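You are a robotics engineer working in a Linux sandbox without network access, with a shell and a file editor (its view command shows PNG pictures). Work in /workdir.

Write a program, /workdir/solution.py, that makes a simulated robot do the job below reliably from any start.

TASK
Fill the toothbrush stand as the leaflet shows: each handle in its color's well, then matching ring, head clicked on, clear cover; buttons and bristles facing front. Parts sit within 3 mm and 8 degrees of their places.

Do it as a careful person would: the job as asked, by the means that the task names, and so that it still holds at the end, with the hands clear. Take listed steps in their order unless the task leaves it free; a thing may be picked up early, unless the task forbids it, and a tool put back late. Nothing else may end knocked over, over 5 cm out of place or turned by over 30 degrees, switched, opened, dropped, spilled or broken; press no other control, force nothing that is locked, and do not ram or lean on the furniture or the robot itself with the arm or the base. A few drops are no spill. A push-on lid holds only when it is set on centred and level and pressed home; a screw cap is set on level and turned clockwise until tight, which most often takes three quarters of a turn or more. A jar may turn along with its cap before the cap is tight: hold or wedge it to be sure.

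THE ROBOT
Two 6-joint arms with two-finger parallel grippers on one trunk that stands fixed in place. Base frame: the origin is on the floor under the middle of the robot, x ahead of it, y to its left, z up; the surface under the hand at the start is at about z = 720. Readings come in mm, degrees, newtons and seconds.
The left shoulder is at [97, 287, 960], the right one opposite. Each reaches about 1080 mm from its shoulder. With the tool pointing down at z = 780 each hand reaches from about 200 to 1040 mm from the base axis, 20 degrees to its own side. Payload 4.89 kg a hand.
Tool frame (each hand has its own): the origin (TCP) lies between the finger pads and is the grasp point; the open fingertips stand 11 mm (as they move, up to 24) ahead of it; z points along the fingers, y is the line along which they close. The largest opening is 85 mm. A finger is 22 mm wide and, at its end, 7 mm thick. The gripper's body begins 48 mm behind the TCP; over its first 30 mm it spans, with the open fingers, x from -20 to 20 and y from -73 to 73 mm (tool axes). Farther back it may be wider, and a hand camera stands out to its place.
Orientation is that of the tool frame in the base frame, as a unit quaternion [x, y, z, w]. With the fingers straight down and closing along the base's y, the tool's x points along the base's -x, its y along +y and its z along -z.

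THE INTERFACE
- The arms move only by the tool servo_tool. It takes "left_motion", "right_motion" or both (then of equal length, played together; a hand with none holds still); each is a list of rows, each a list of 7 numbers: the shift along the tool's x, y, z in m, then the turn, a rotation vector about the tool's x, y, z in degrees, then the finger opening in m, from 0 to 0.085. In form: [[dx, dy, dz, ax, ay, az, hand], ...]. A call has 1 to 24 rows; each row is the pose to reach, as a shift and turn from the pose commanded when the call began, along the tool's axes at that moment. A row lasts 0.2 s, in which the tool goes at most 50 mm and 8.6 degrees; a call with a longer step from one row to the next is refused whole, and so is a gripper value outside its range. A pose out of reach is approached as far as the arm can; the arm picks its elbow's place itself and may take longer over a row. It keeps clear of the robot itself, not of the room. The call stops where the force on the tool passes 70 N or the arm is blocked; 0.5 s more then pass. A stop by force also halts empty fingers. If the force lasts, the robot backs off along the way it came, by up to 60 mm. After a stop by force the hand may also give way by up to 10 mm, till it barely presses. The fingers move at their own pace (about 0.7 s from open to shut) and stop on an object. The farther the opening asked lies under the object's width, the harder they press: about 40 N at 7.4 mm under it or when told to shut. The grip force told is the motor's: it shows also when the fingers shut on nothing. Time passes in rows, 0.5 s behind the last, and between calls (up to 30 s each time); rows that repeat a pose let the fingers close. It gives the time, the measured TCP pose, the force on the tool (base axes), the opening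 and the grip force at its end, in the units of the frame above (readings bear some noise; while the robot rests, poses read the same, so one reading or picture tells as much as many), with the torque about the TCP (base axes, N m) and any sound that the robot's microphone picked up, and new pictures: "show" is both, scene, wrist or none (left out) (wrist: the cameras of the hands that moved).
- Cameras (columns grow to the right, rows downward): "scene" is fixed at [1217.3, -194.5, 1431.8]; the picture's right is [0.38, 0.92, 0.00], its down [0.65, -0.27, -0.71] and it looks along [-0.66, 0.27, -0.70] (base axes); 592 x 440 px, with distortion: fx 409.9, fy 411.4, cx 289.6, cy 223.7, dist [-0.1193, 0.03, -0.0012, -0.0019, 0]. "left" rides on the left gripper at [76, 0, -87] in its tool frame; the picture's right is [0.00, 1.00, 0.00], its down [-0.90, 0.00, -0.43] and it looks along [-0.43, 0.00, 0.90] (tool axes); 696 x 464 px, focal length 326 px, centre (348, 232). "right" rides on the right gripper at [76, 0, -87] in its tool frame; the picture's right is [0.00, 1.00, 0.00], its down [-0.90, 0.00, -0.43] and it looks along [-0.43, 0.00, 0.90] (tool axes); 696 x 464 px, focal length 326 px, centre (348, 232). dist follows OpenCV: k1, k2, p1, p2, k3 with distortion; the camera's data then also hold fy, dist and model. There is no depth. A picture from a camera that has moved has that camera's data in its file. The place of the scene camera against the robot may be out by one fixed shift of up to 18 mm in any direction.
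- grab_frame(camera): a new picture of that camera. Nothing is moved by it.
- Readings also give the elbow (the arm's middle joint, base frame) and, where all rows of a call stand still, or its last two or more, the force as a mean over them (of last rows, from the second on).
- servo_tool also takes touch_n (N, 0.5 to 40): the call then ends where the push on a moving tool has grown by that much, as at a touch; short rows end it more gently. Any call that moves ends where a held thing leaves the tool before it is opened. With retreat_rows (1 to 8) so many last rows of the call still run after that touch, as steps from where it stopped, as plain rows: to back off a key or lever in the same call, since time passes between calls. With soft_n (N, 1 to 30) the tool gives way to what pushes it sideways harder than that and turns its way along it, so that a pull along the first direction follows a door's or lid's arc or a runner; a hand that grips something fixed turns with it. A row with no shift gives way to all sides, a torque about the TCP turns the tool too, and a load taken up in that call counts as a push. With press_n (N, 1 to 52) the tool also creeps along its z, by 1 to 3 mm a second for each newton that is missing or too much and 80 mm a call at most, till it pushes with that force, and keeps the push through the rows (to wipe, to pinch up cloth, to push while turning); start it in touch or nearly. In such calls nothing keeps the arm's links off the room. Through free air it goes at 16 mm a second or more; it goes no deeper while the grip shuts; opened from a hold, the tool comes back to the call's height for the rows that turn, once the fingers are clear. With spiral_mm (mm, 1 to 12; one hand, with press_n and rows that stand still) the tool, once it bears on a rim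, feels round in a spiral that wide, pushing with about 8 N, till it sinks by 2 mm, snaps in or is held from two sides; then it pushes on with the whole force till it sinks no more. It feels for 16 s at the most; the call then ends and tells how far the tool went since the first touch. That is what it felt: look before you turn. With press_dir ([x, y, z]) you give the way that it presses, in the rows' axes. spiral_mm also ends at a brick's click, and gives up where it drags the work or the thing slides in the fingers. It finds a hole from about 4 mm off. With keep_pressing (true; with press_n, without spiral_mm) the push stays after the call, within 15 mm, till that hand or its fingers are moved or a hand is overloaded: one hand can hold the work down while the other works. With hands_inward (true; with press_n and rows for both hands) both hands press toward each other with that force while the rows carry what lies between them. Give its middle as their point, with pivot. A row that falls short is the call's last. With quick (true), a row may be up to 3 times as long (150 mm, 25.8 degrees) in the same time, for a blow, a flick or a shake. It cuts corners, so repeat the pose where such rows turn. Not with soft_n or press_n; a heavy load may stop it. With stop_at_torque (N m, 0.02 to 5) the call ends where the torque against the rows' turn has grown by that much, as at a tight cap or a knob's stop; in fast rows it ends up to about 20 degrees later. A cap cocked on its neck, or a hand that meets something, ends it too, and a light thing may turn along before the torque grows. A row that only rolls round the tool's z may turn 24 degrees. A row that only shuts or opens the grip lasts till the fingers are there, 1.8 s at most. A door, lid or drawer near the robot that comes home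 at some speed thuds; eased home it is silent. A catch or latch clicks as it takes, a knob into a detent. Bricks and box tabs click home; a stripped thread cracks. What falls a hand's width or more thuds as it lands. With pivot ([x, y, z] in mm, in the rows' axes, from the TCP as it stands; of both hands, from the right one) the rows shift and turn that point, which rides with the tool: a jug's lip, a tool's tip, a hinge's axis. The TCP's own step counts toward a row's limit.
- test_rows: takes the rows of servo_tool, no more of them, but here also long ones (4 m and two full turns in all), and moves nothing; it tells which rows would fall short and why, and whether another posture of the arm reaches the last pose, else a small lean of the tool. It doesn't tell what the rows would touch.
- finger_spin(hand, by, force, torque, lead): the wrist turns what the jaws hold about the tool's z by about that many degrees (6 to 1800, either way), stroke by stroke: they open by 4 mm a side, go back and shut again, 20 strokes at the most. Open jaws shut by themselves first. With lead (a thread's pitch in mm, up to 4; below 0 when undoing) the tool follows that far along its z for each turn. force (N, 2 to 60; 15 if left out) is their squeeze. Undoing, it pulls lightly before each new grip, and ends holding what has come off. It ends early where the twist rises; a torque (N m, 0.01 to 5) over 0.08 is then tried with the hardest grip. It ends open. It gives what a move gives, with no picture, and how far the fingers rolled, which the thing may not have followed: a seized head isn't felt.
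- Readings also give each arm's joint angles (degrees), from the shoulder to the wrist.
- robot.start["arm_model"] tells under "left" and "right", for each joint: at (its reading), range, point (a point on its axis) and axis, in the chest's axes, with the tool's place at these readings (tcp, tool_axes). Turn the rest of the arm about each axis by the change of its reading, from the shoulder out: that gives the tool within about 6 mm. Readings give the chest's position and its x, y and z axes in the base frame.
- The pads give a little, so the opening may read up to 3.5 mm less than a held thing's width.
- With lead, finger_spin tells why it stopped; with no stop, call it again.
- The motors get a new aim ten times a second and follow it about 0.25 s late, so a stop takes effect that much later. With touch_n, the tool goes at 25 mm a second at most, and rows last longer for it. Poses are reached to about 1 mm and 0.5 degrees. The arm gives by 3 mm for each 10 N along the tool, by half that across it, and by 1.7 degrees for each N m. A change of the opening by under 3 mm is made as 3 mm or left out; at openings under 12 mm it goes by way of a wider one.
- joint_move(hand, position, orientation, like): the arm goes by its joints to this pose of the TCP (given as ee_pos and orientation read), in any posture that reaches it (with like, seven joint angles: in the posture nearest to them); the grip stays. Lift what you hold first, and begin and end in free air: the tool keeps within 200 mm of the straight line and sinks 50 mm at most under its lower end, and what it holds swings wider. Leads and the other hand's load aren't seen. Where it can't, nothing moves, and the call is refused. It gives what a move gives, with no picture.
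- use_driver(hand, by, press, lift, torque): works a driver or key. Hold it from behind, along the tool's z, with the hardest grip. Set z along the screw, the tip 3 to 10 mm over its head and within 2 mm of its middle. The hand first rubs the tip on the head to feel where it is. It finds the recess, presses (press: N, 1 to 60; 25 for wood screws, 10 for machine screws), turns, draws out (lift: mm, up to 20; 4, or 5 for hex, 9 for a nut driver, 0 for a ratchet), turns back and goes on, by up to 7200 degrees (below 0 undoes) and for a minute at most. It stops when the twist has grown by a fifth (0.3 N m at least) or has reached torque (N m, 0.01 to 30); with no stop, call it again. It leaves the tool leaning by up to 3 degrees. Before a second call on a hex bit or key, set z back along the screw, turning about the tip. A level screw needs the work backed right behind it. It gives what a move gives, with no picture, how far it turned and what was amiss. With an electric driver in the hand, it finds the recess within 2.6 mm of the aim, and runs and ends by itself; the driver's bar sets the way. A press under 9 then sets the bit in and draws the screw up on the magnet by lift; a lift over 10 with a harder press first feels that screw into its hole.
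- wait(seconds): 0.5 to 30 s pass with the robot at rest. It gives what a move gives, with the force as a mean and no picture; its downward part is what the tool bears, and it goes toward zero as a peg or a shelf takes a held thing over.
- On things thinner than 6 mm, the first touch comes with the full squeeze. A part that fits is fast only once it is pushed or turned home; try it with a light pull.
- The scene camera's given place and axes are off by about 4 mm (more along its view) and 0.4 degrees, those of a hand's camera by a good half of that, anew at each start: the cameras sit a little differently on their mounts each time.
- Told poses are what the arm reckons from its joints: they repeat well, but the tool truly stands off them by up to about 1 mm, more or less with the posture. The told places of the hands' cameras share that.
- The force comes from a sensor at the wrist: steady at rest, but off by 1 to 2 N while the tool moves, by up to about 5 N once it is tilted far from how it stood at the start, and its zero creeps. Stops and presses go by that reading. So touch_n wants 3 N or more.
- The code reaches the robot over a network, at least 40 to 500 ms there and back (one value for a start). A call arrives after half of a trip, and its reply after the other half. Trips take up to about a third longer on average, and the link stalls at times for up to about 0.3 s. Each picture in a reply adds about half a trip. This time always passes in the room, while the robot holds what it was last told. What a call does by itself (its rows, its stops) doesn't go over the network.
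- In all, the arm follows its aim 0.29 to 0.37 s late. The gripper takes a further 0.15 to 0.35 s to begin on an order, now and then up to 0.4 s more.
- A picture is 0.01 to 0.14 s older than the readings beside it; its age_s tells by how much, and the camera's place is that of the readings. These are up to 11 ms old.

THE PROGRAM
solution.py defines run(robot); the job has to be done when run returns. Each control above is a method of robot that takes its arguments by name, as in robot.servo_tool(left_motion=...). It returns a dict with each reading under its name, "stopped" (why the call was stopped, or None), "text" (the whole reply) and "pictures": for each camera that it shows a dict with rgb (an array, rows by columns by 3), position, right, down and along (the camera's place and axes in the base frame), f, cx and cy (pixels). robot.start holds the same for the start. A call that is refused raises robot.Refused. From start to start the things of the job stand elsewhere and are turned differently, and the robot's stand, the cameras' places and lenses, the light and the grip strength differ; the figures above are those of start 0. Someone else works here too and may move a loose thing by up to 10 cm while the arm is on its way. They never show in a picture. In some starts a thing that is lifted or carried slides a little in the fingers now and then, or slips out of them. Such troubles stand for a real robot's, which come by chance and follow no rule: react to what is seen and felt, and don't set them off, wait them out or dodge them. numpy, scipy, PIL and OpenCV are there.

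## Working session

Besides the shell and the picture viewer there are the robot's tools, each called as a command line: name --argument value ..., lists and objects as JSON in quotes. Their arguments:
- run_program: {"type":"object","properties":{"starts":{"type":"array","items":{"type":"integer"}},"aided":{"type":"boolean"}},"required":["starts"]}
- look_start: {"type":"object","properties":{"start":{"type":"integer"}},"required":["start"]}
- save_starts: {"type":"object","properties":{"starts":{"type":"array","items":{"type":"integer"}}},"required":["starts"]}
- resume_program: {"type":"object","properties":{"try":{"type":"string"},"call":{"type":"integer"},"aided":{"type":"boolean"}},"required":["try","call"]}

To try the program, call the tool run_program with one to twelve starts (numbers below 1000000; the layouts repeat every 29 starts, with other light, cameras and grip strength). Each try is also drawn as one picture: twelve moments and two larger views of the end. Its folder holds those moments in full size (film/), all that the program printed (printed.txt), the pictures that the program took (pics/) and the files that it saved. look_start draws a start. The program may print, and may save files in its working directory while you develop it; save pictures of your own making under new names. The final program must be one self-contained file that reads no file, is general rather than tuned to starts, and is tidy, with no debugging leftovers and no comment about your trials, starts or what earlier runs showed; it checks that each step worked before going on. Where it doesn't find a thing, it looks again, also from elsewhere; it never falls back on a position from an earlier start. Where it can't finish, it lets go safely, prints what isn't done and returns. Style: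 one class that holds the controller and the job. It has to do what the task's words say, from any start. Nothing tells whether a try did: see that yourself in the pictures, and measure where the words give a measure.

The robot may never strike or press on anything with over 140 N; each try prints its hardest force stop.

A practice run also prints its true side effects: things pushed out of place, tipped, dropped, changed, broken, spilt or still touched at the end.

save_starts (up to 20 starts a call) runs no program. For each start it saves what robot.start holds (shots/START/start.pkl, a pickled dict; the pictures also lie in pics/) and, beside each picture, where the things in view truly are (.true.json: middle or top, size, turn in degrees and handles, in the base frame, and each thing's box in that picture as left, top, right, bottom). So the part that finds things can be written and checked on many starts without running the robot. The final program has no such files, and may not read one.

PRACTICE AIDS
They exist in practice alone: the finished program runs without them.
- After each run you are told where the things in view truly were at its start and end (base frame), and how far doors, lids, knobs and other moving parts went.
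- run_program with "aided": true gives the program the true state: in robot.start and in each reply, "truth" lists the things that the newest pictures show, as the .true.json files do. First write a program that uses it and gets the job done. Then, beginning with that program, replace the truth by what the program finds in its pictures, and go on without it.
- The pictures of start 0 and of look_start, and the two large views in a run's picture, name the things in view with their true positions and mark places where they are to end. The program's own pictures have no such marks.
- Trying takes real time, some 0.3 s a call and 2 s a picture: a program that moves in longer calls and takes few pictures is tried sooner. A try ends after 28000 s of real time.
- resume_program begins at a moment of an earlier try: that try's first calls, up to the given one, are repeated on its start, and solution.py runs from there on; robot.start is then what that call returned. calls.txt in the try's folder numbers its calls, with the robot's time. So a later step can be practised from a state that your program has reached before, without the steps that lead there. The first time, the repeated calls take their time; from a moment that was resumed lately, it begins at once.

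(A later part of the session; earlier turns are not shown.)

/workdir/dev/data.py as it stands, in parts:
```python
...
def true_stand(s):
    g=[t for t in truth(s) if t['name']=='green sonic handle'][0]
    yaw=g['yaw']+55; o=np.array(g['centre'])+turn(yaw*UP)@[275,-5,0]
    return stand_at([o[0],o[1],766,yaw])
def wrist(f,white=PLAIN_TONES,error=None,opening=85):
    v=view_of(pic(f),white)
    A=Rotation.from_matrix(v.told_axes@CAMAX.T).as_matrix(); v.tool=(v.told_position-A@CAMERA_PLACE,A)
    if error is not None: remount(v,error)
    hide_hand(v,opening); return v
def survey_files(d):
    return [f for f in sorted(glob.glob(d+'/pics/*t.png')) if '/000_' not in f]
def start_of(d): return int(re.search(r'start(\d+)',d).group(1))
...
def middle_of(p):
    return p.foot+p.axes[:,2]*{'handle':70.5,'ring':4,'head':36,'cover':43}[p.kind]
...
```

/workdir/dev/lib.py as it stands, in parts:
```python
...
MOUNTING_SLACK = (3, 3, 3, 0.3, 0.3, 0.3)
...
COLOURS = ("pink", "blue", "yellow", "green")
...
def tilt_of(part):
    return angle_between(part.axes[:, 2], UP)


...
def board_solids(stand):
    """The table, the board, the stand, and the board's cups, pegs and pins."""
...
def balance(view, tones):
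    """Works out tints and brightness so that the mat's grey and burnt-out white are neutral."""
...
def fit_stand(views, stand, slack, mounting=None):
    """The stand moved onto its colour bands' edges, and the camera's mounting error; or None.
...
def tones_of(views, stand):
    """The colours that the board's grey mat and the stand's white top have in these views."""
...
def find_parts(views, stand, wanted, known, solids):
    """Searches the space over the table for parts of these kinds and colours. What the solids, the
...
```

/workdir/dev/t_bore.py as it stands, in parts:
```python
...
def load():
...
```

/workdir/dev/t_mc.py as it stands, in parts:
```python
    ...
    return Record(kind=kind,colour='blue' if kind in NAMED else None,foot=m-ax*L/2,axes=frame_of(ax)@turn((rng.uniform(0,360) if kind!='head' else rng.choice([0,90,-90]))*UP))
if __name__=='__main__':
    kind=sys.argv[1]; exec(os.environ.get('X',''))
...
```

run_program --starts '[508,509,510,515]' --aided false

```text
start 508: the program ran to its end; ended at 1074 s after 601 calls; force stops 0; side effects: none; picture: runs/022_start508/film.png
truly, at the start (base frame, mm): pink sonic handle middle [880.0, 68.0, 803.0], turned -30.0 degrees; pink name ring middle [509.0, -151.0, 724.0], turned -140.0 degrees; brush cover middle [394.0, -8.0, 775.0], turned -172.0 degrees; blue sonic handle middle [480.0, 68.0, 803.0], turned 40.0 degrees; blue name ring middle [880.0, -87.0, 736.0], turned 0.0 degrees; brush cover middle [541.0, 128.0, 775.0], turned 101.0 degrees; yellow sonic handle middle [955.0, 68.0, 803.0], turned 60.0 degrees; yellow name ring middle [602.0, -99.0, 736.0], turned 71.0 degrees; brush cover middle [875.0, 2.0, 775.0], turned 92.0 degrees; green sonic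 handle middle [405.0, 68.0, 803.0], turned -55.0 degrees; green name ring middle [859.0, -151.0, 724.0], turned 123.0 degrees; brush cover middle [941.0, -84.0, 775.0], turned 24.0 degrees; sonic brush head middle [590.0, -37.0, 768.0], turned 25.0 degrees; sonic brush head middle [650.0, -37.0, 768.0], turned -40.0 degrees; sonic brush head middle [710.0, -38.0, 768.0], turned 10.0 degrees; sonic brush head middle [770.0, -37.0, 768.0], turned 55.0 degrees
truly, at the end (base frame, mm): pink sonic handle middle [588.0, 63.0, 809.0], turned 1.0 degrees; brush cover middle [773.0, 63.0, 896.0], turned -172.0 degrees; blue sonic handle middle [649.0, 62.0, 809.0], turned 1.0 degrees; brush cover middle [588.0, 62.0, 896.0], turned 99.0 degrees; yellow sonic handle middle [711.0, 63.0, 809.0], turned 2.0 degrees; brush cover middle [649.0, 62.0, 896.0], turned 77.0 degrees; green sonic handle middle [773.0, 62.0, 809.0], turned -1.0 degrees; brush cover middle [712.0, 64.0, 896.0], turned 39.0 degrees

start 509: the program ran to its end; ended at 1363 s after 649 calls; force stops 0; side effects: none; picture: runs/022_start509/film.png
truly, at the start (base frame, mm): pink sonic handle middle [880.0, 68.0, 803.0], turned -30.0 degrees; pink name ring middle [391.0, -125.0, 736.0], turned -25.0 degrees; brush cover middle [467.0, -10.0, 775.0], turned 172.0 degrees; blue sonic handle middle [480.0, 68.0, 803.0], turned 40.0 degrees; blue name ring middle [880.0, -87.0, 736.0], turned 0.0 degrees; brush cover middle [431.0, 130.0, 775.0], turned 103.0 degrees; yellow sonic handle middle [955.0, 68.0, 803.0], turned 60.0 degrees; yellow name ring middle [523.0, -97.0, 736.0], turned 102.0 degrees; brush cover middle [892.0, -129.0, 775.0], turned -76.0 degrees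; green sonic handle middle [405.0, 68.0, 803.0], turned -55.0 degrees; green name ring middle [815.0, -87.0, 736.0], turned 0.0 degrees; brush cover middle [969.0, -97.0, 775.0], turned 148.0 degrees; sonic brush head middle [590.0, -37.0, 768.0], turned 25.0 degrees; sonic brush head middle [650.0, -37.0, 768.0], turned -40.0 degrees; sonic brush head middle [710.0, -38.0, 768.0], turned 10.0 degrees; sonic brush head middle [770.0, -37.0, 768.0], turned 55.0 degrees
truly, at the end (base frame, mm): pink sonic handle middle [588.0, 63.0, 809.0], turned 0.0 degrees; brush cover middle [587.0, 63.0, 896.0], turned -172.0 degrees; blue sonic handle middle [649.0, 63.0, 809.0], turned 1.0 degrees; brush cover middle [649.0, 63.0, 896.0], turned 103.0 degrees; yellow sonic handle middle [712.0, 63.0, 809.0], turned -2.0 degrees; brush cover middle [713.0, 63.0, 896.0], turned -64.0 degrees; green sonic handle middle [773.0, 63.0, 809.0], turned -1.0 degrees; brush cover middle [772.0, 62.0, 896.0], turned 148.0 degrees

start 510: the program ran to its end; ended at 1192 s after 633 calls; force stops 0; side effects: none; picture: runs/022_start510/film.png
truly, at the start (base frame, mm): pink sonic handle middle [880.0, 168.0, 803.0], turned -30.0 degrees; pink name ring middle [501.0, -36.0, 736.0], turned 107.0 degrees; brush cover middle [521.0, 258.0, 763.0], turned -153.0 degrees; blue sonic handle middle [480.0, 168.0, 803.0], turned 40.0 degrees; blue name ring middle [880.0, 13.0, 736.0], turned 0.0 degrees; brush cover middle [329.0, 269.0, 733.0], turned 41.0 degrees; yellow sonic handle middle [955.0, 168.0, 803.0], turned 60.0 degrees; yellow name ring middle [459.0, 1.0, 736.0], turned -42.0 degrees; brush cover middle [861.0, 231.0, 775.0], turned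 -129.0 degrees; green sonic handle middle [405.0, 168.0, 803.0], turned -55.0 degrees; green name ring middle [815.0, 13.0, 736.0], turned 0.0 degrees; brush cover middle [942.0, 0.0, 775.0], turned -61.0 degrees; sonic brush head middle [590.0, 63.0, 768.0], turned 25.0 degrees; sonic brush head middle [650.0, 63.0, 768.0], turned -40.0 degrees; sonic brush head middle [710.0, 62.0, 768.0], turned 10.0 degrees; sonic brush head middle [770.0, 63.0, 768.0], turned 55.0 degrees
truly, at the end (base frame, mm): pink sonic handle middle [588.0, 162.0, 809.0], turned 1.0 degrees; brush cover middle [588.0, 162.0, 896.0], turned -167.0 degrees; blue sonic handle middle [650.0, 163.0, 809.0], turned 0.0 degrees; brush cover middle [773.0, 161.0, 896.0], turned -173.0 degrees; yellow sonic handle middle [712.0, 163.0, 809.0], turned -1.0 degrees; brush cover middle [649.0, 163.0, 896.0], turned -145.0 degrees; green sonic handle middle [773.0, 162.0, 809.0], turned -1.0 degrees; brush cover middle [711.0, 163.0, 896.0], turned -15.0 degrees

start 515: the program ran to its end; ended at 1474 s after 680 calls; force stops 0; side effects: none; picture: runs/022_start515/film.png
truly, at the start (base frame, mm): pink sonic handle middle [880.0, 68.0, 803.0], turned -30.0 degrees; pink name ring middle [529.0, -97.0, 736.0], turned -143.0 degrees; brush cover middle [381.0, 3.0, 775.0], turned 88.0 degrees; blue sonic handle middle [480.0, 68.0, 803.0], turned 40.0 degrees; blue name ring middle [879.0, -126.0, 736.0], turned -58.0 degrees; brush cover middle [471.0, 189.0, 733.0], turned 5.0 degrees; yellow sonic handle middle [955.0, 68.0, 803.0], turned 60.0 degrees; yellow name ring middle [384.0, -110.0, 736.0], turned -101.0 degrees; brush cover middle [869.0, 180.0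, 733.0], turned -180.0 degrees; green sonic handle middle [405.0, 68.0, 803.0], turned -55.0 degrees; green name ring middle [815.0, -87.0, 736.0], turned 0.0 degrees; brush cover middle [979.0, -105.0, 775.0], turned -111.0 degrees; sonic brush head middle [590.0, -37.0, 768.0], turned 25.0 degrees; sonic brush head middle [650.0, -37.0, 768.0], turned -40.0 degrees; sonic brush head middle [710.0, -38.0, 768.0], turned 10.0 degrees; sonic brush head middle [770.0, -37.0, 768.0], turned 55.0 degrees
truly, at the end (base frame, mm): pink sonic handle middle [588.0, 63.0, 809.0], turned 1.0 degrees; brush cover middle [774.0, 63.0, 896.0], turned 72.0 degrees; blue sonic handle middle [649.0, 63.0, 809.0], turned 0.0 degrees; brush cover middle [589.0, 62.0, 896.0], turned 31.0 degrees; yellow sonic handle middle [711.0, 63.0, 809.0], turned -2.0 degrees; brush cover middle [648.0, 62.0, 896.0], turned -144.0 degrees; green sonic handle middle [773.0, 62.0, 809.0], turned 0.0 degrees; green name ring middle [773.0, 62.0, 857.0], turned 30.0 degrees; brush cover middle [711.0, 62.0, 896.0], turned -96.0 degrees
```

```bash
cd /workdir; cd dev; python verify.py 022
```

```text
508 p r8.11/7.74 h y1 z-0.2 s0.8 | b r8.01/7.70 h y0 z-0.6 s0.9 | y r8.04/7.83 h y-0 z-0.3 s0.9 | g r7.93/7.62 h y0 z-0.9 s0.9 | printed: -
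509 p r7.96/7.83 h y1 z+0.1 s0.9 | b r7.97/7.78 h y-0 z+0.5 s0.9 | y r7.99/7.95 h y-0 z+0.7 s0.8 | g r7.93/7.85 h y2 z+0.8 s0.9 | printed: -
510 p r7.95/7.73 h y1 z-0.7 s0.7 | b r8.09/7.76 h y-1 z-0.4 s0.9 | y r8.01/7.86 h y-0 z-0.8 s0.9 | g r7.93/7.72 h y0 z-0.5 s1.0 | printed: -
515 p r7.98/7.76 h y0 z+0.4 s0.8 | b r8.09/7.72 h y0 z+0.3 s0.9 | y r8.19/7.68 h y3 z+0.6 s0.9 | g r8.07/7.60 h y0 z+0.2 s1.0 | printed: -
```

View /workdir/pics/m.png

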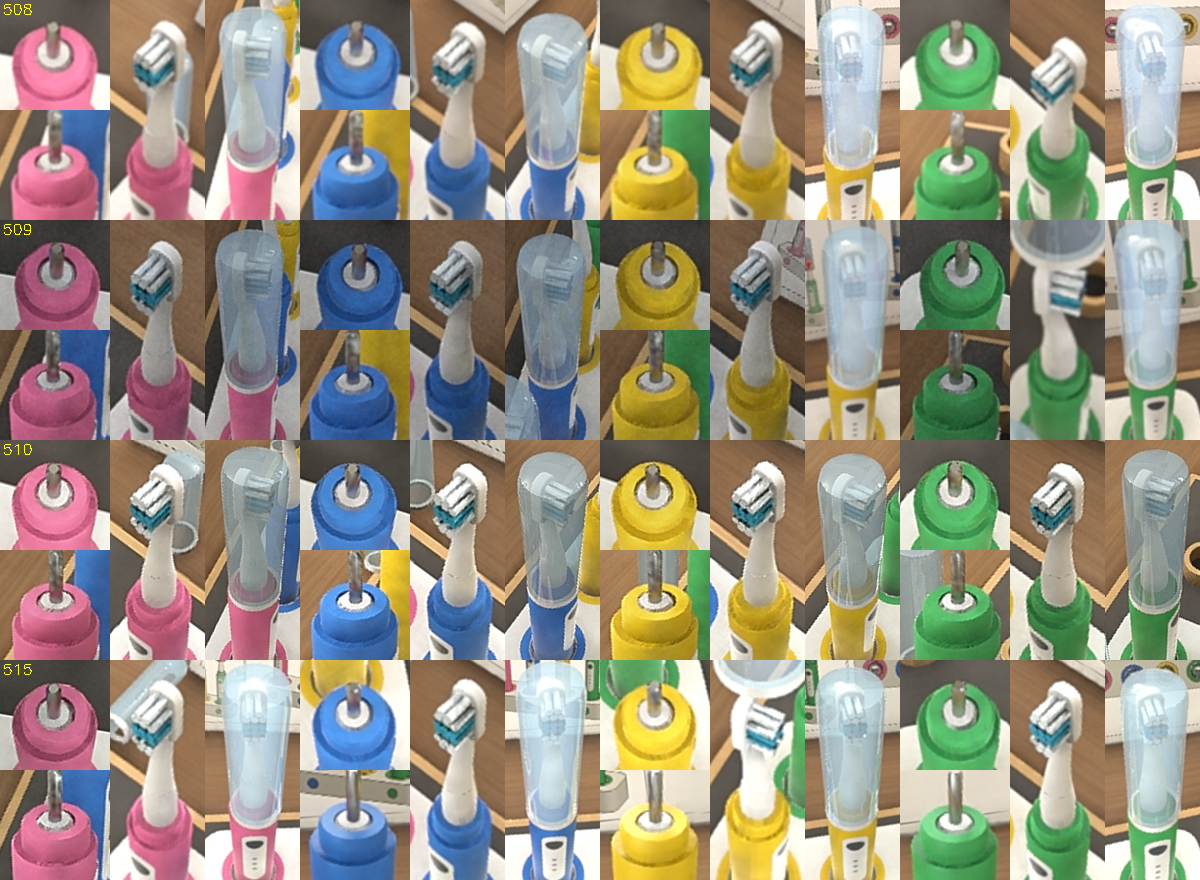

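run_program --starts '[922,925,926,927]' --aided false

```text
start 922: the program ran to its end; ended at 1231 s after 619 calls; force stops 0; side effects: none; picture: runs/023_start922/film.png
truly, at the start (base frame, mm): pink sonic handle middle [880.0, 168.0, 803.0], turned -30.0 degrees; pink name ring middle [296.0, 196.0, 724.0], turned -179.0 degrees; brush cover middle [441.0, 291.0, 733.0], turned -180.0 degrees; blue sonic handle middle [480.0, 168.0, 803.0], turned 40.0 degrees; blue name ring middle [880.0, 13.0, 736.0], turned 0.0 degrees; brush cover middle [312.0, 242.0, 733.0], turned 53.0 degrees; yellow sonic handle middle [955.0, 168.0, 803.0], turned 60.0 degrees; yellow name ring middle [472.0, -31.0, 736.0], turned 176.0 degrees; brush cover middle [930.0, 0.0, 775.0], turned 3.0 degrees; green sonic handle middle [405.0, 168.0, 803.0], turned -55.0 degrees; green name ring middle [786.0, -94.0, 724.0], turned -12.0 degrees; brush cover middle [897.0, 65.0, 775.0], turned 72.0 degrees; sonic brush head middle [590.0, 63.0, 768.0], turned 25.0 degrees; sonic brush head middle [650.0, 63.0, 768.0], turned -40.0 degrees; sonic brush head middle [710.0, 62.0, 768.0], turned 10.0 degrees; sonic brush head middle [770.0, 63.0, 768.0], turned 55.0 degrees
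truly, at the end (base frame, mm): pink sonic handle middle [587.0, 162.0, 809.0], turned 0.0 degrees; brush cover middle [586.0, 162.0, 896.0], turned 38.0 degrees; blue sonic handle middle [649.0, 162.0, 809.0], turned -1.0 degrees; brush cover middle [773.0, 162.0, 896.0], turned 108.0 degrees; yellow sonic handle middle [712.0, 162.0, 809.0], turned -2.0 degrees; brush cover middle [711.0, 163.0, 896.0], turned 3.0 degrees; green sonic handle middle [773.0, 162.0, 809.0], turned -1.0 degrees; brush cover middle [649.0, 163.0, 896.0], turned 72.0 degrees

start 925: the program ran to its end; ended at 1373 s after 621 calls; force stops 0; side effects: none; picture: runs/023_start925/film.png
truly, at the start (base frame, mm): pink sonic handle middle [880.0, 68.0, 803.0], turned -30.0 degrees; pink name ring middle [485.0, -127.0, 736.0], turned -24.0 degrees; brush cover middle [304.0, -13.0, 733.0], turned 89.0 degrees; blue sonic handle middle [480.0, 68.0, 803.0], turned 40.0 degrees; blue name ring middle [880.0, -87.0, 736.0], turned 0.0 degrees; brush cover middle [313.0, 130.0, 733.0], turned 84.0 degrees; yellow sonic handle middle [955.0, 68.0, 803.0], turned 60.0 degrees; yellow name ring middle [620.0, -144.0, 730.0], turned -120.0 degrees; brush cover middle [950.0, -182.0, 733.0], turned -178.0 degrees; green sonic handle middle [405.0, 68.0, 803.0], turned -55.0 degrees; green name ring middle [815.0, -87.0, 736.0], turned 0.0 degrees; brush cover middle [920.0, -17.0, 775.0], turned 0.0 degrees; sonic brush head middle [590.0, -37.0, 768.0], turned 25.0 degrees; sonic brush head middle [650.0, -37.0, 768.0], turned -40.0 degrees; sonic brush head middle [710.0, -38.0, 768.0], turned 10.0 degrees; sonic brush head middle [770.0, -37.0, 768.0], turned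 55.0 degrees
truly, at the end (base frame, mm): pink sonic handle middle [587.0, 63.0, 809.0], turned 0.0 degrees; brush cover middle [774.0, 64.0, 896.0], turned 36.0 degrees; blue sonic handle middle [649.0, 63.0, 809.0], turned 0.0 degrees; brush cover middle [587.0, 62.0, 896.0], turned -2.0 degrees; yellow sonic handle middle [711.0, 63.0, 809.0], turned 2.0 degrees; brush cover middle [712.0, 64.0, 896.0], turned 73.0 degrees; green sonic handle middle [773.0, 63.0, 809.0], turned 0.0 degrees; brush cover middle [648.0, 63.0, 896.0], turned 0.0 degrees

start 926: the program ran to its end; ended at 1303 s after 690 calls; force stops 0; side effects: none; picture: runs/023_start926/film.png
truly, at the start (base frame, mm): pink sonic handle middle [880.0, 118.0, 803.0], turned -30.0 degrees; pink name ring middle [514.0, -79.0, 736.0], turned -33.0 degrees; brush cover middle [482.0, 199.0, 763.0], turned -9.0 degrees; blue sonic handle middle [480.0, 118.0, 803.0], turned 40.0 degrees; blue name ring middle [861.0, -141.0, 724.0], turned -112.0 degrees; brush cover middle [401.0, 209.0, 763.0], turned -133.0 degrees; yellow sonic handle middle [955.0, 118.0, 803.0], turned 60.0 degrees; yellow name ring middle [593.0, -67.0, 736.0], turned -108.0 degrees; brush cover middle [965.0, -72.0, 775.0], turned 49.0 degrees; green sonic handle middle [405.0, 118.0, 803.0], turned -55.0 degrees; green name ring middle [861.0, -36.0, 736.0], turned -139.0 degrees; brush cover middle [917.0, 240.0, 733.0], turned 178.0 degrees; sonic brush head middle [590.0, 13.0, 768.0], turned 25.0 degrees; sonic brush head middle [650.0, 13.0, 768.0], turned -40.0 degrees; sonic brush head middle [710.0, 12.0, 768.0], turned 10.0 degrees; sonic brush head middle [770.0, 13.0, 768.0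], turned 55.0 degrees
truly, at the end (base frame, mm): pink sonic handle middle [587.0, 113.0, 809.0], turned -1.0 degrees; brush cover middle [588.0, 113.0, 896.0], turned -10.0 degrees; blue sonic handle middle [649.0, 113.0, 809.0], turned 1.0 degrees; brush cover middle [649.0, 113.0, 896.0], turned -133.0 degrees; yellow sonic handle middle [712.0, 113.0, 809.0], turned 0.0 degrees; brush cover middle [772.0, 112.0, 896.0], turned 49.0 degrees; green sonic handle middle [773.0, 112.0, 809.0], turned -1.0 degrees; brush cover middle [712.0, 114.0, 896.0], turned 75.0 degrees

start 927: the program ran to its end; ended at 1182 s after 636 calls; force stops 0; side effects: none; picture: runs/023_start927/film.png
truly, at the start (base frame, mm): pink sonic handle middle [880.0, 68.0, 803.0], turned -30.0 degrees; pink name ring middle [525.0, -151.0, 724.0], turned -79.0 degrees; brush cover middle [618.0, 129.0, 775.0], turned -136.0 degrees; blue sonic handle middle [480.0, 68.0, 803.0], turned 40.0 degrees; blue name ring middle [875.0, -198.0, 724.0], turned -105.0 degrees; brush cover middle [406.0, -76.0, 775.0], turned 121.0 degrees; yellow sonic handle middle [955.0, 68.0, 803.0], turned 60.0 degrees; yellow name ring middle [582.0, -112.0, 736.0], turned 26.0 degrees; brush cover middle [984.0, -65.0, 775.0], turned 65.0 degrees; green sonic handle middle [405.0, 68.0, 803.0], turned -55.0 degrees; green name ring middle [815.0, -87.0, 736.0], turned 0.0 degrees; brush cover middle [917.0, 126.0, 775.0], turned 115.0 degrees; sonic brush head middle [590.0, -37.0, 768.0], turned 25.0 degrees; sonic brush head middle [650.0, -37.0, 768.0], turned -40.0 degrees; sonic brush head middle [710.0, -38.0, 768.0], turned 10.0 degrees; sonic brush head middle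 [770.0, -37.0, 768.0], turned 55.0 degrees
truly, at the end (base frame, mm): pink sonic handle middle [587.0, 62.0, 809.0], turned 0.0 degrees; brush cover middle [587.0, 63.0, 896.0], turned -61.0 degrees; blue sonic handle middle [649.0, 63.0, 809.0], turned 1.0 degrees; brush cover middle [774.0, 62.0, 896.0], turned 121.0 degrees; yellow sonic handle middle [711.0, 63.0, 809.0], turned -1.0 degrees; brush cover middle [710.0, 63.0, 896.0], turned 65.0 degrees; green sonic handle middle [773.0, 63.0, 809.0], turned 0.0 degrees; brush cover middle [648.0, 63.0, 896.0], turned 115.0 degrees
```

```bash
cd /workdir; cd dev; python verify.py 023
```

```text
922 p r7.83/7.67 h y-1 z-1.5 s0.9 | b r7.96/7.71 h y0 z-0.4 s0.9 | y r7.98/7.92 h y-1 z-0.9 s0.7 | g r7.94/7.61 h y-0 z-1.8 s0.9 | printed: -
925 p r7.95/7.76 h y-0 z-0.6 s0.8 | b r7.99/7.78 h y-1 z-0.3 s0.7 | y r8.05/7.86 h y1 z-0.6 s0.9 | g r7.80/7.69 h y-1 z-0.6 s0.8 | printed: -
926 p r7.95/7.75 h y-1 z-0.2 s0.7 | b r8.05/7.69 h y-1 z-0.5 s0.8 | y r8.10/7.87 h y-0 z-0.8 s0.8 | g r8.04/7.66 h y4 z+0.2 s0.8 | printed: -
927 p r8.03/7.70 h y1 z+0.5 s0.7 | b r8.02/7.60 h y-1 z+0.3 s0.7 | y r8.04/7.82 h y0 z+0.6 s0.7 | g r7.86/7.70 h y0 z+0.3 s0.8 | printed: -
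```

View /workdir/pics/m.png

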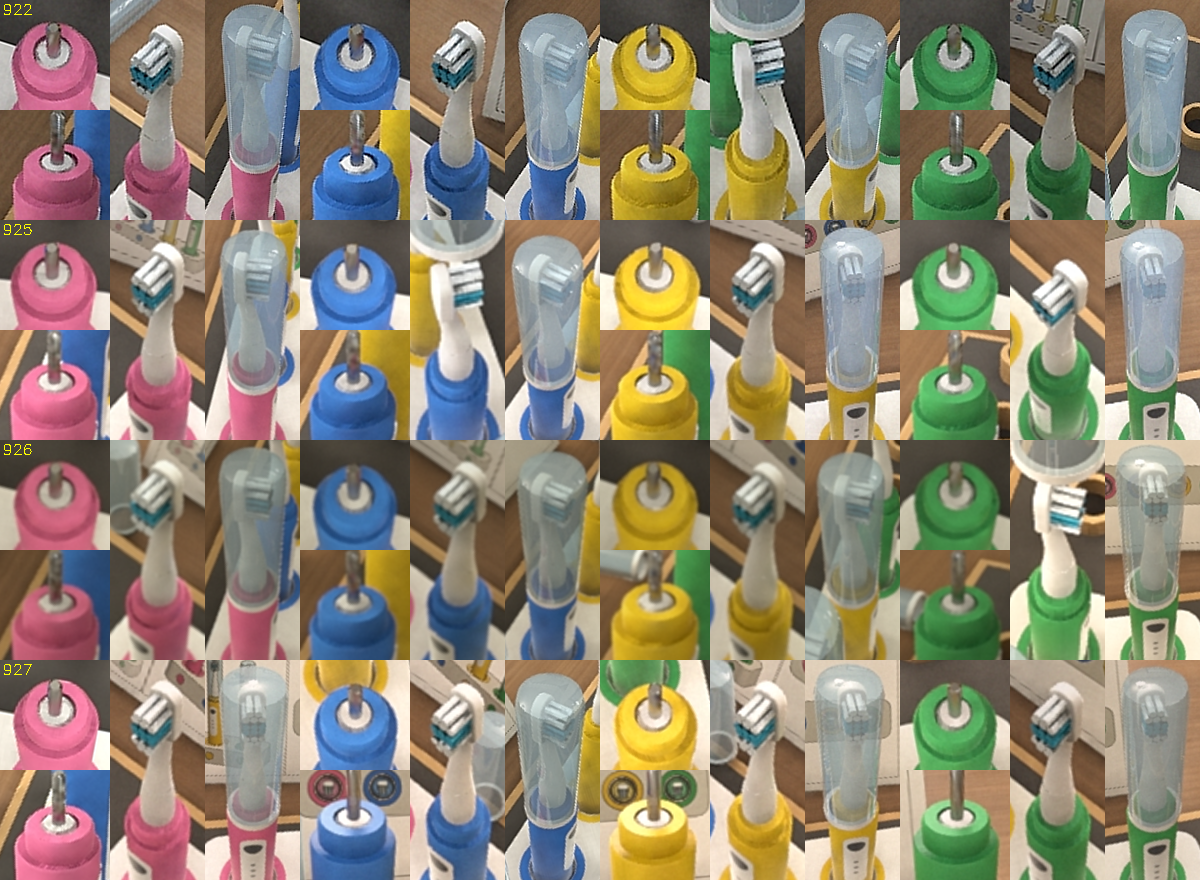

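View /workdir/runs/023_start926/film.png

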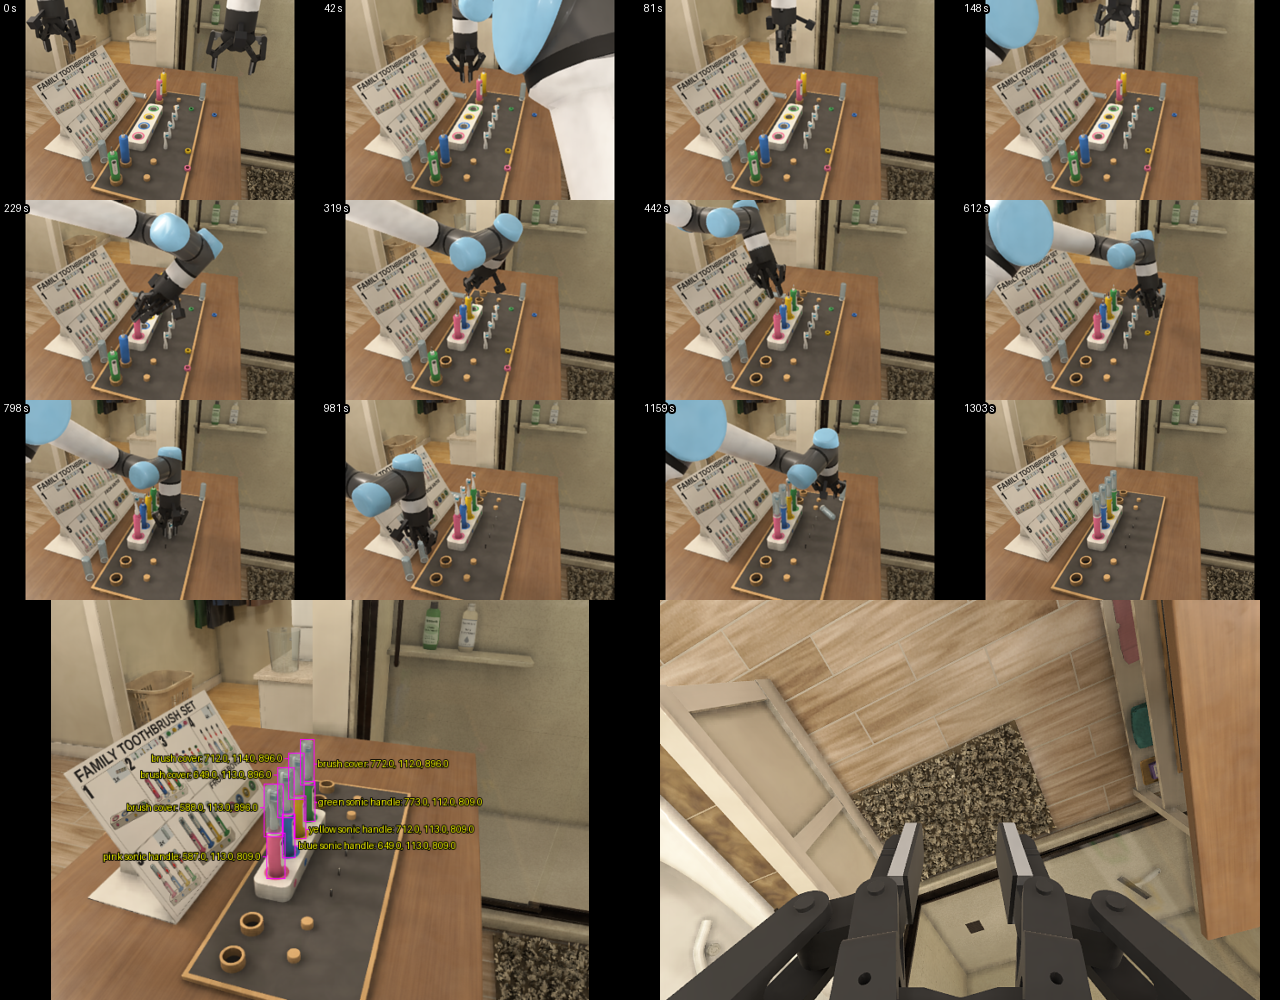

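```bash
cd /workdir/dev; cat data.py; cat > surveys.py <<'EOF'
from data import *
for a in sys.argv[1:]:
    for d in sorted(glob.glob(f'/workdir/runs/{a}*'),key=start_of):
        fs=sorted(glob.glob(d+'/pics/*.json'),key=lambda f:int(os.path.basename(f).split('_')[0]))
        rows=[(int(os.path.basename(f).split('_')[0]),json.load(open(f))) for f in fs if 'scene' not in f and 'true' not in f]
        hi=[n for n,c in rows if c['position'][2]>1120]
        idx={n:i for i,(n,c) in enumerate(rows)}
        groups=[]
        for n in hi:
            if groups and idx[n]-idx[groups[-1][-1]]<=2: groups[-1].append(n)
            else: groups.append([n])
        print(os.path.basename(d),len(rows),[(g[0],len(g)) for g in groups if len(g)>=4])
EOF
python surveys.py 019 021 022 023
```

```text
import sys,pickle,json,time,glob,os,re; sys.path.insert(0,'/workdir/dev')
from lib import *
np.set_printoptions(precision=2,suppress=True,linewidth=220)
CAMAX=np.array([[0,1,0],[-0.903,0,-0.4297],[-0.4297,0,0.903]]).T
def pic(f):
    c=json.load(open(f.replace('.png','.json'))); c['rgb']=cv2.imread(f)[...,::-1].copy(); return c
def truth(s):
    th={}
    for ss in (s%29,s%29+29):
      for c in ['scene','left','right']:
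        f=f'/workdir/shots/{ss}/pics/000_{c}.true.json'
        if os.path.exists(f):
          for t in json.load(open(f))['things']: th[(t['name'],tuple(t['centre']))]=t
    return list(th.values())
def kind_of(t):
    return next((k for k in ('handle','ring','head','cover','leaflet') if k in t['name']),None)
def true_stand(s):
    g=[t for t in truth(s) if t['name']=='green sonic handle'][0]
    yaw=g['yaw']+55; o=np.array(g['centre'])+turn(yaw*UP)@[275,-5,0]
    return stand_at([o[0],o[1],766,yaw])
def wrist(f,white=PLAIN_TONES,error=None,opening=85):
    v=view_of(pic(f),white)
    A=Rotation.from_matrix(v.told_axes@CAMAX.T).as_matrix(); v.tool=(v.told_position-A@CAMERA_PLACE,A)
    if error is not None: remount(v,error)
    hide_hand(v,opening); return v
def survey_files(d):
    return [f for f in sorted(glob.glob(d+'/pics/*t.png')) if '/000_' not in f]
def start_of(d): return int(re.search(r'start(\d+)',d).group(1))
SURVEYS=sorted(glob.glob('/workdir/runs/01[12]_start*'),key=start_of)
def load_survey(d,files=None):
    s=start_of(d); views=[wrist(f) for f in files or survey_files(d)]
    tones=tones_of(views,true_stand(s))
    for v in views: balance(v,tones)
    return s,views,fit_stand(views,true_stand(s),(20,20,0,5),MOUNTING_SLACK)
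def middle_of(p):
    return p.foot+p.axes[:,2]*{'handle':70.5,'ring':4,'head':36,'cover':43}[p.kind]
def match(p,th):
    c=[t for t in th if kind_of(t)==p.kind and (not p.colour or t['name'].startswith(p.colour))]
    return min(c,key=lambda t:np.linalg.norm(t['centre']-middle_of(p))) if c else None
WANTED=[('handle',c) for c in COLOURS]+[('cover',None)]*4+[('head',None)]*4+[('ring',c) for c in COLOURS]
HALF={'handle':71.0,'ring':4,'head':36,'cover':43}
class Run:
    def __init__(s,name):
        s.d=glob.glob(f'/workdir/runs/{name}*')[0]; s.calls=pickle.load(open(s.d+'/calls.pkl','rb')); s.cal={}
        s.shots=[n for n,c in enumerate(s.calls) if c[0]=='grab_frame']
        if os.path.exists(s.d+'/hands.pkl'):
            s.cal={n:(st,t) for n,st,t in pickle.load(open(s.d+'/hands.pkl','rb')) if st}; return
        for hand in ('left','right'):
            ns=[n for n in s.shots if s.calls[n][1]['camera']==hand][:5]
            vs=[s.view(n) for n in ns]; st=spot_stand(vs,0.06) if len(vs)>2 else None
            if st:
                tones=tones_of(vs,st)
                for v in vs: balance(v,tones)
                st=fit_stand(vs,st,(20,20,20,10),(6,6,6,1.5,1.5,1.5))
                if st: s.cal[hand]=(st,tones)
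    def state(s,n):
        return next(c[2] for c in s.calls[n::-1] if 'left_ee_pos' in c[2] and c[0]!='grab_frame')
    def file(s,n):
        fs=sorted((f for f in glob.glob(s.d+'/pics/*t.png') if '/000_' not in f),key=lambda f:int(os.path.basename(f).split('_')[0]))
        return fs[len(fs)-len(s.shots)+s.shots.index(n)]
    def view(s,n):
        hand=s.calls[n][1]['camera']; st,tones=s.cal.get(hand,(None,PLAIN_TONES)); r=s.state(n)
        v=view_of({**s.calls[n][2]['pictures'][hand],'rgb':cv2.imread(s.file(n))[...,::-1].copy()},tones)
        if st: remount(v,st.error)
        v.tool=(np.array(r[hand+'_ee_pos'],float),Rotation.from_quat(r[hand+'_orientation']).as_matrix())
        hide_hand(v,r[hand+'_grip_width']); v.n=n; v.stand=st; v.hand=hand; v.opening=r[hand+'_grip_width']; return v
    def truth(s,n,kind,near=None,colour=None):
        c=[t for t in s.calls[n][2]['truth'] if kind_of(t)==kind and (not colour or t['name'].startswith(colour))]
        if not c: return None
        t=min(c,key=lambda t:np.linalg.norm(np.array(t['centre'])[:len(near)]-near)) if near is not None else c[0]
        A=turn((t['yaw']-90)*UP)@turn((t['tilt'] if t['tilt']>170 else 0,0,0))
        return Record(kind=kind,colour=t['name'].split()[0] if kind in('handle','ring') else None,foot=np.array(t['centre'],float)-HALF[kind]*A[:,2],axes=A,t=t)
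def overlay(v,part,half=None,scale=4,mask=None,edges=True,solids=()):
    img=np.zeros_like(v.free); rims=shade(v,part,img); allp=np.vstack([p for _,p in rims])
    c=(allp.min(0)+allp.max(0))/2; half=half or int((allp.max(0)-allp.min(0)).max()/2+12)
    x0,y0=(c-half).astype(int)
    src=v.rgb if mask is None else np.repeat(mask_of(v,mask)[...,None]*255,3,-1)
    M=np.float32([[scale,0,-x0*scale+(scale-1)/2],[0,scale,-y0*scale+(scale-1)/2]])
    im=cv2.warpAffine(np.uint8(src[...,::-1]),M,(int(2*half*scale),)*2,flags=cv2.INTER_CUBIC)
    T=lambda p:(p@M[:,:2].T+M[:,2])
    if edges is not None:
      for _,p in rims: cv2.polylines(im,[np.int32(T(p)*8)],False,(0,0,255),1,cv2.LINE_AA,3)
    if edges:
        e=outline_edges(v,part,np.zeros_like(v.free),list(solids),3)
        for p in T(e.pixels): cv2.circle(im,(int(p[0]),int(p[1])),1,(0,255,0),-1)
    cv2.putText(im,str(getattr(v,'n','')),(3,12),0,0.45,(0,255,255),1)
    return im
def save(ims,cols=4,size=None,name='/workdir/pics/m.png'):
    if size: ims=[cv2.resize(i,(size,size),interpolation=cv2.INTER_AREA) for i in ims]
    h=max(i.shape[0] for i in ims); w=max(i.shape[1] for i in ims); M=np.zeros(((len(ims)+cols-1)//cols*h,cols*w,3),np.uint8)
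    for k,i in enumerate(ims): M[k//cols*h:k//cols*h+i.shape[0],k%cols*w:k%cols*w+i.shape[1]]=i
    cv2.imwrite(name,M)
019_start118 162 [(0, 4), (68, 7), (306, 7), (417, 7)]
019_start128 141 [(0, 4), (68, 7)]
019_start151 157 [(0, 5), (67, 7), (335, 28)]
019_start164 164 [(0, 4), (70, 7), (383, 7)]
021_start291 136 [(0, 4), (69, 7)]
021_start298 138 [(73, 7)]
021_start299 148 [(0, 5), (71, 7), (354, 7)]
021_start303 132 [(71, 7)]
022_start508 129 [(0, 5), (64, 7)]
022_start509 139 [(0, 5), (69, 7), (325, 7)]
022_start510 133 [(0, 4), (69, 7)]
022_start515 149 [(72, 7), (247, 7)]
023_start922 130 [(67, 7)]
023_start925 129 [(0, 5), (69, 7)]
023_start926 146 [(0, 5), (68, 7), (281, 7)]
023_start927 133 [(0, 5), (68, 7)]
```

```bash
cd /workdir/dev; cat > before.py <<'EOF'
from data import *
rows=[]
for a in sys.argv[1:]:
    name,n0=a.split(':'); n0=int(n0); d=glob.glob(f'/workdir/runs/{name}')[0]
    fs=sorted(survey_files(d),key=lambda f:int(os.path.basename(f).split('_')[0])); num=[int(os.path.basename(f).split('_')[0]) for f in fs]
    i=num.index(n0); ims=[]
    for j in range(i-4,i+1):
        im=cv2.resize(cv2.imread(fs[j]),(348,232),interpolation=cv2.INTER_AREA); cv2.putText(im,f'{name[4:]} {num[j]}',(3,14),0,.5,(0,255,255),1); ims.append(im)
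    rows.append(np.hstack(ims))
cv2.imwrite('/workdir/pics/m.png',np.vstack(rows))
EOF
python before.py 021_start299:354 022_start509:325 022_start515:247 023_start926:281 019_start151:335
```

```text
(no output)
```

View /workdir/pics/m.png

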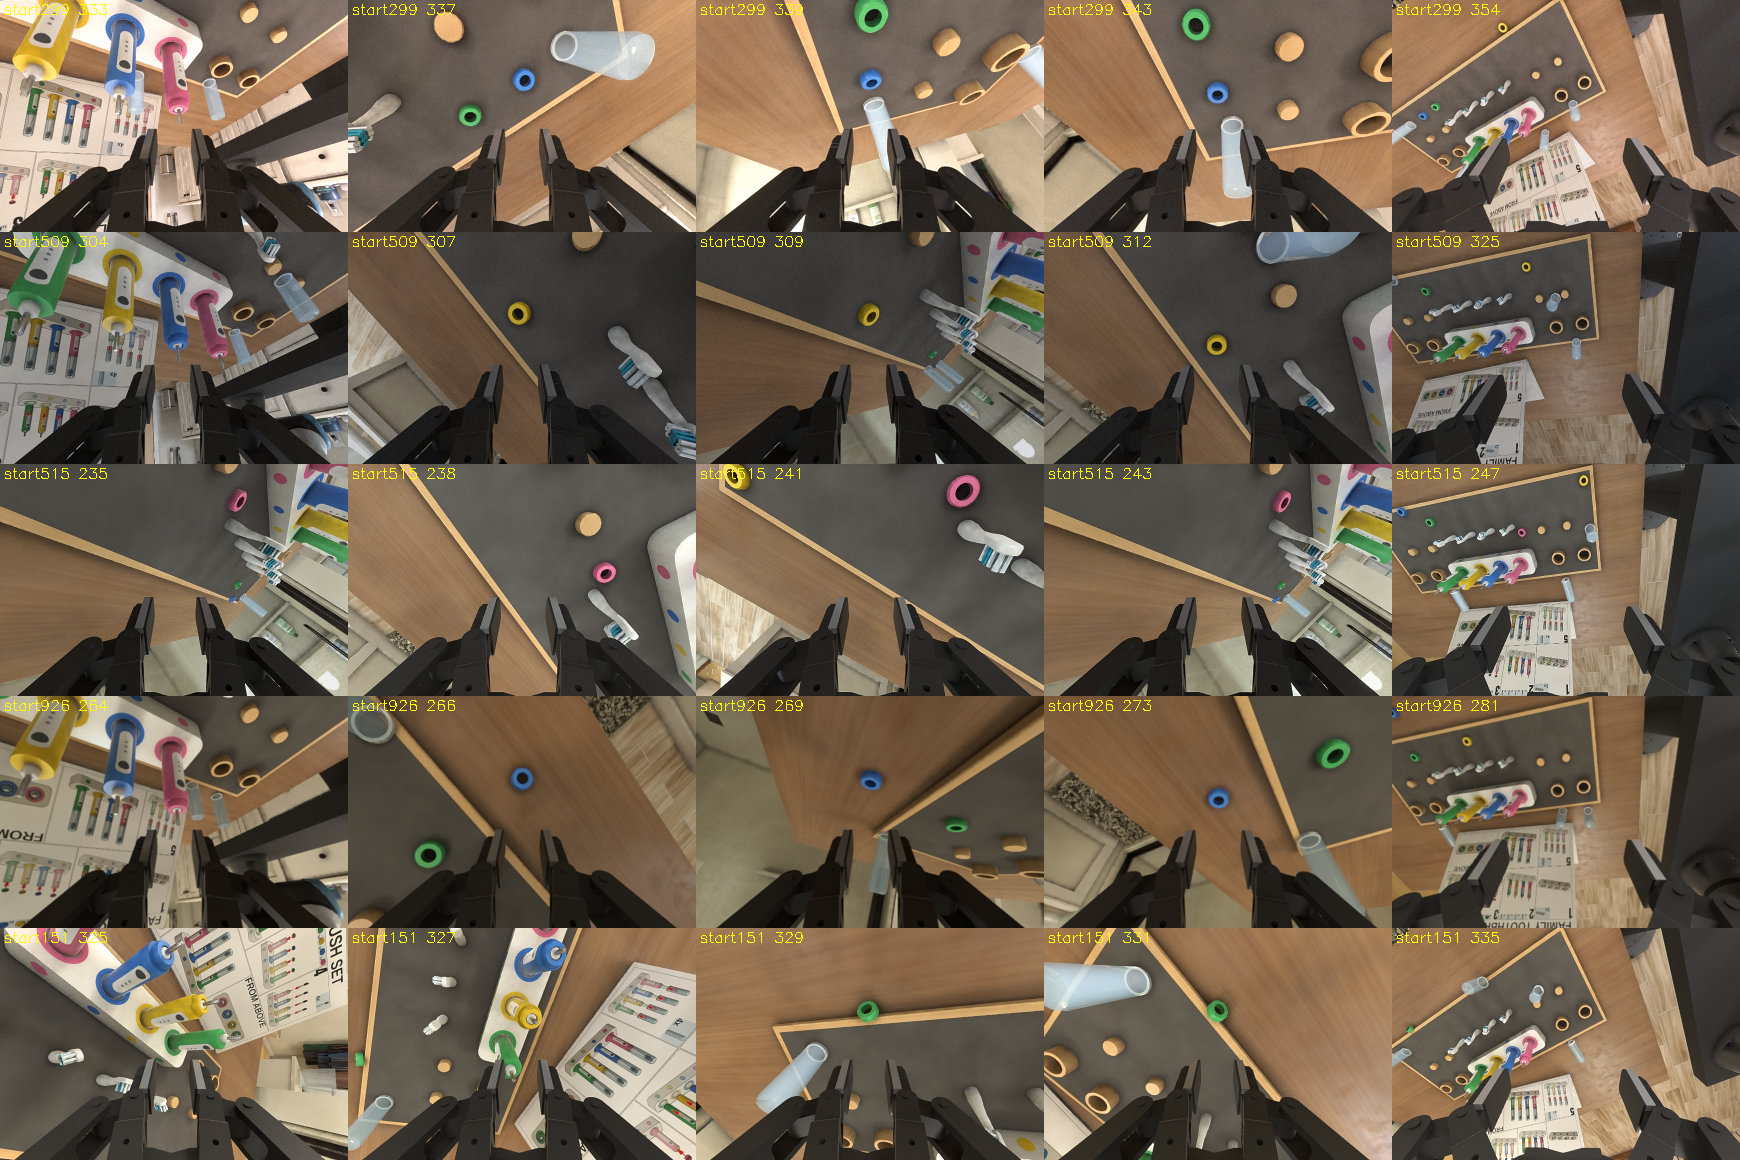

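```bash
cd /workdir; for x in 021_start299:343:354 022_start509:312:325 023_start926:273:281 019_start151:325:338; do IFS=: read r a b <<< "$x"; echo $r; awk -v a=$a -v b=$b '$1>=a && $1<=b' runs/$r/calls.txt | tr '\n' ';'; echo; done; cd dev; cat > t_near.py <<'EOF'
from data import *
def cal_of(d):
    s=start_of(d); st=true_stand(s); fs=sorted(survey_files(d),key=lambda f:int(os.path.basename(f).split('_')[0])); cal={}
    for hand in ('left','right'):
        vs=[wrist(f) for f in [f for f in fs if hand in f][:6]]; tones=tones_of(vs,st)
        for v in vs: balance(v,tones)
        cal[hand]=(tones,fit_stand(vs,st,(20,20,0,5),MOUNTING_SLACK))
    return fs,cal
def views_from(d,n0,count,opening=85):
    fs,cal=cal_of(d); num=[int(os.path.basename(f).split('_')[0]) for f in fs]; i=num.index(n0)
    hand='left' if 'left' in fs[i] else 'right'; vs=[wrist(f,cal[hand][0],cal[hand][1].error,opening) for f in fs[i:i+count]]
    for v,n in zip(vs,num[i:]): v.n=n
    return vs,cal[hand][1]
if __name__=='__main__':
  for name,ns in (('021_start299',(71,354)),('022_start509',(69,325)),('022_start515',(72,247)),('023_start926',(68,281)),('019_start118',(68,306,417)),('019_start164',(70,383)),('019_start151',(67,335))):
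    d=glob.glob(f'/workdir/runs/{name}')[0]
    for n in ns:
        vs,S=views_from(d,n,7); ps=find_parts(vs,S,[('ring',c) for c in COLOURS]+[('head',None)]*4*(name=='019_start118' or name=='019_start164'),[],board_solids(S))
        print(name,n,' '.join(f'{p.colour or p.kind}{np.round(middle_of(p)).astype(int).tolist()}T{tilt_of(p):.0f}' for p in ps))
EOF
python t_near.py
```

```text
021_start299
343 727.0 s servo_tool;344 728.3 s servo_tool;345 729.5 s servo_tool;346 730.8 s servo_tool;347 733.4 s servo_tool;348 735.2 s servo_tool;349 736.9 s servo_tool;350 739.0 s servo_tool;351 739.2 s grab_frame;352 742.6 s servo_tool;353 742.8 s grab_frame;354 745.5 s servo_tool;
022_start509
312 713.1 s servo_tool;313 714.9 s servo_tool;314 716.7 s servo_tool;315 718.3 s servo_tool;316 721.6 s servo_tool;317 721.9 s grab_frame;318 724.1 s servo_tool;319 725.5 s servo_tool;320 726.9 s servo_tool;321 728.2 s servo_tool;322 729.6 s servo_tool;323 732.3 s servo_tool;324 734.2 s servo_tool;325 736.0 s servo_tool;
023_start926
273 568.9 s servo_tool;274 571.1 s servo_tool;275 572.6 s servo_tool;276 574.0 s servo_tool;277 578.1 s servo_tool;278 578.3 s grab_frame;279 580.1 s servo_tool;280 581.2 s servo_tool;281 582.4 s servo_tool;
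019_start151
325 743.4 s servo_tool;326 743.7 s grab_frame;327 754.0 s servo_tool;328 756.4 s servo_tool;329 756.7 s grab_frame;330 760.8 s servo_tool;331 761.1 s grab_frame;332 764.8 s servo_tool;333 765.0 s grab_frame;334 769.5 s servo_tool;335 771.1 s servo_tool;336 771.4 s grab_frame;337 775.5 s servo_tool;338 775.8 s grab_frame;
021_start299 71 pink[448, -108, 736]T0 blue[878, -87, 736]T0 yellow[514, -150, 724]T0 green[813, -87, 736]T0
021_start299 354 pink[590, 74, 770]T0 blue[870, -86, 736]T0 yellow[515, -151, 724]T0 green[814, -89, 736]T0
022_start509 69 pink[393, -125, 736]T0 blue[882, -88, 736]T0 yellow[525, -97, 736]T0 green[817, -88, 736]T0
022_start509 325 pink[576, 55, 770]T0 blue[639, 71, 774]T29 yellow[526, -98, 736]T0 green[818, -87, 736]T0
022_start515 72 pink[530, -98, 736]T0 blue[879, -126, 736]T0 yellow[385, -112, 736]T0 green[815, -88, 736]T0
022_start515 247 pink[568, -19, 736]T0 blue[880, -126, 736]T0 yellow[385, -111, 736]T0 green[816, -87, 736]T0
023_start926 68 pink[514, -79, 736]T0 blue[861, -141, 724]T0 yellow[593, -68, 736]T0 green[861, -37, 736]T0
023_start926 281 pink[591, 124, 777]T57 blue[860, -146, 724]T0 yellow[690, -50, 736]T0 green[861, -37, 736]T0
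019_start118 68 pink[549, -149, 724]T0 blue[879, -120, 736]T0 yellow[375, -107, 736]T0 green[815, -88, 736]T0 head[770, -38, 768]T0 head[710, -38, 768]T0 head[590, -37, 768]T0 head[650, -37, 768]T0
019_start118 306 pink[795, 259, 724]T0 blue[927, -53, 736]T0 yellow[375, -107, 736]T0 green[815, -87, 736]T0 head[770, -37, 768]T0 head[710, -37, 768]T0 head[650, -37, 768]T0 head[590, -37, 768]T0
019_start118 417 pink[589, 75, 770]T0 blue[638, 69, 770]T0 yellow[710, 74, 770]T0 green[816, -88, 736]T0 head[770, -37, 768]T0 head[710, -37, 768]T0 head[650, -38, 768]T0 head[590, -38, 768]T0
019_start164 70 pink[545, -100, 736]T0 blue[871, -68, 736]T0 yellow[433, -142, 731]T56 green[848, -143, 731]T57 head[770, -36, 768]T0 head[710, -36, 768]T0 head[590, -36, 768]T0 head[650, -36, 768]T0
019_start164 383 pink[592, 76, 770]T0 blue[654, 74, 770]T0 yellow[708, 76, 770]T0 green[853, -89, 736]T180 head[770, -36, 768]T0 head[710, -36, 768]T0 head[590, -36, 768]T0 head[650, -36, 768]T0
019_start151 67 pink[511, -100, 724]T0 blue[860, -16, 736]T0 yellow[412, -67, 736]T0 green[874, -94, 731]T58
019_start151 335 pink[593, 124, 776]T48 blue[649, 124, 770]T0 yellow[707, 123, 770]T0 green[874, -94, 731]T61
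```

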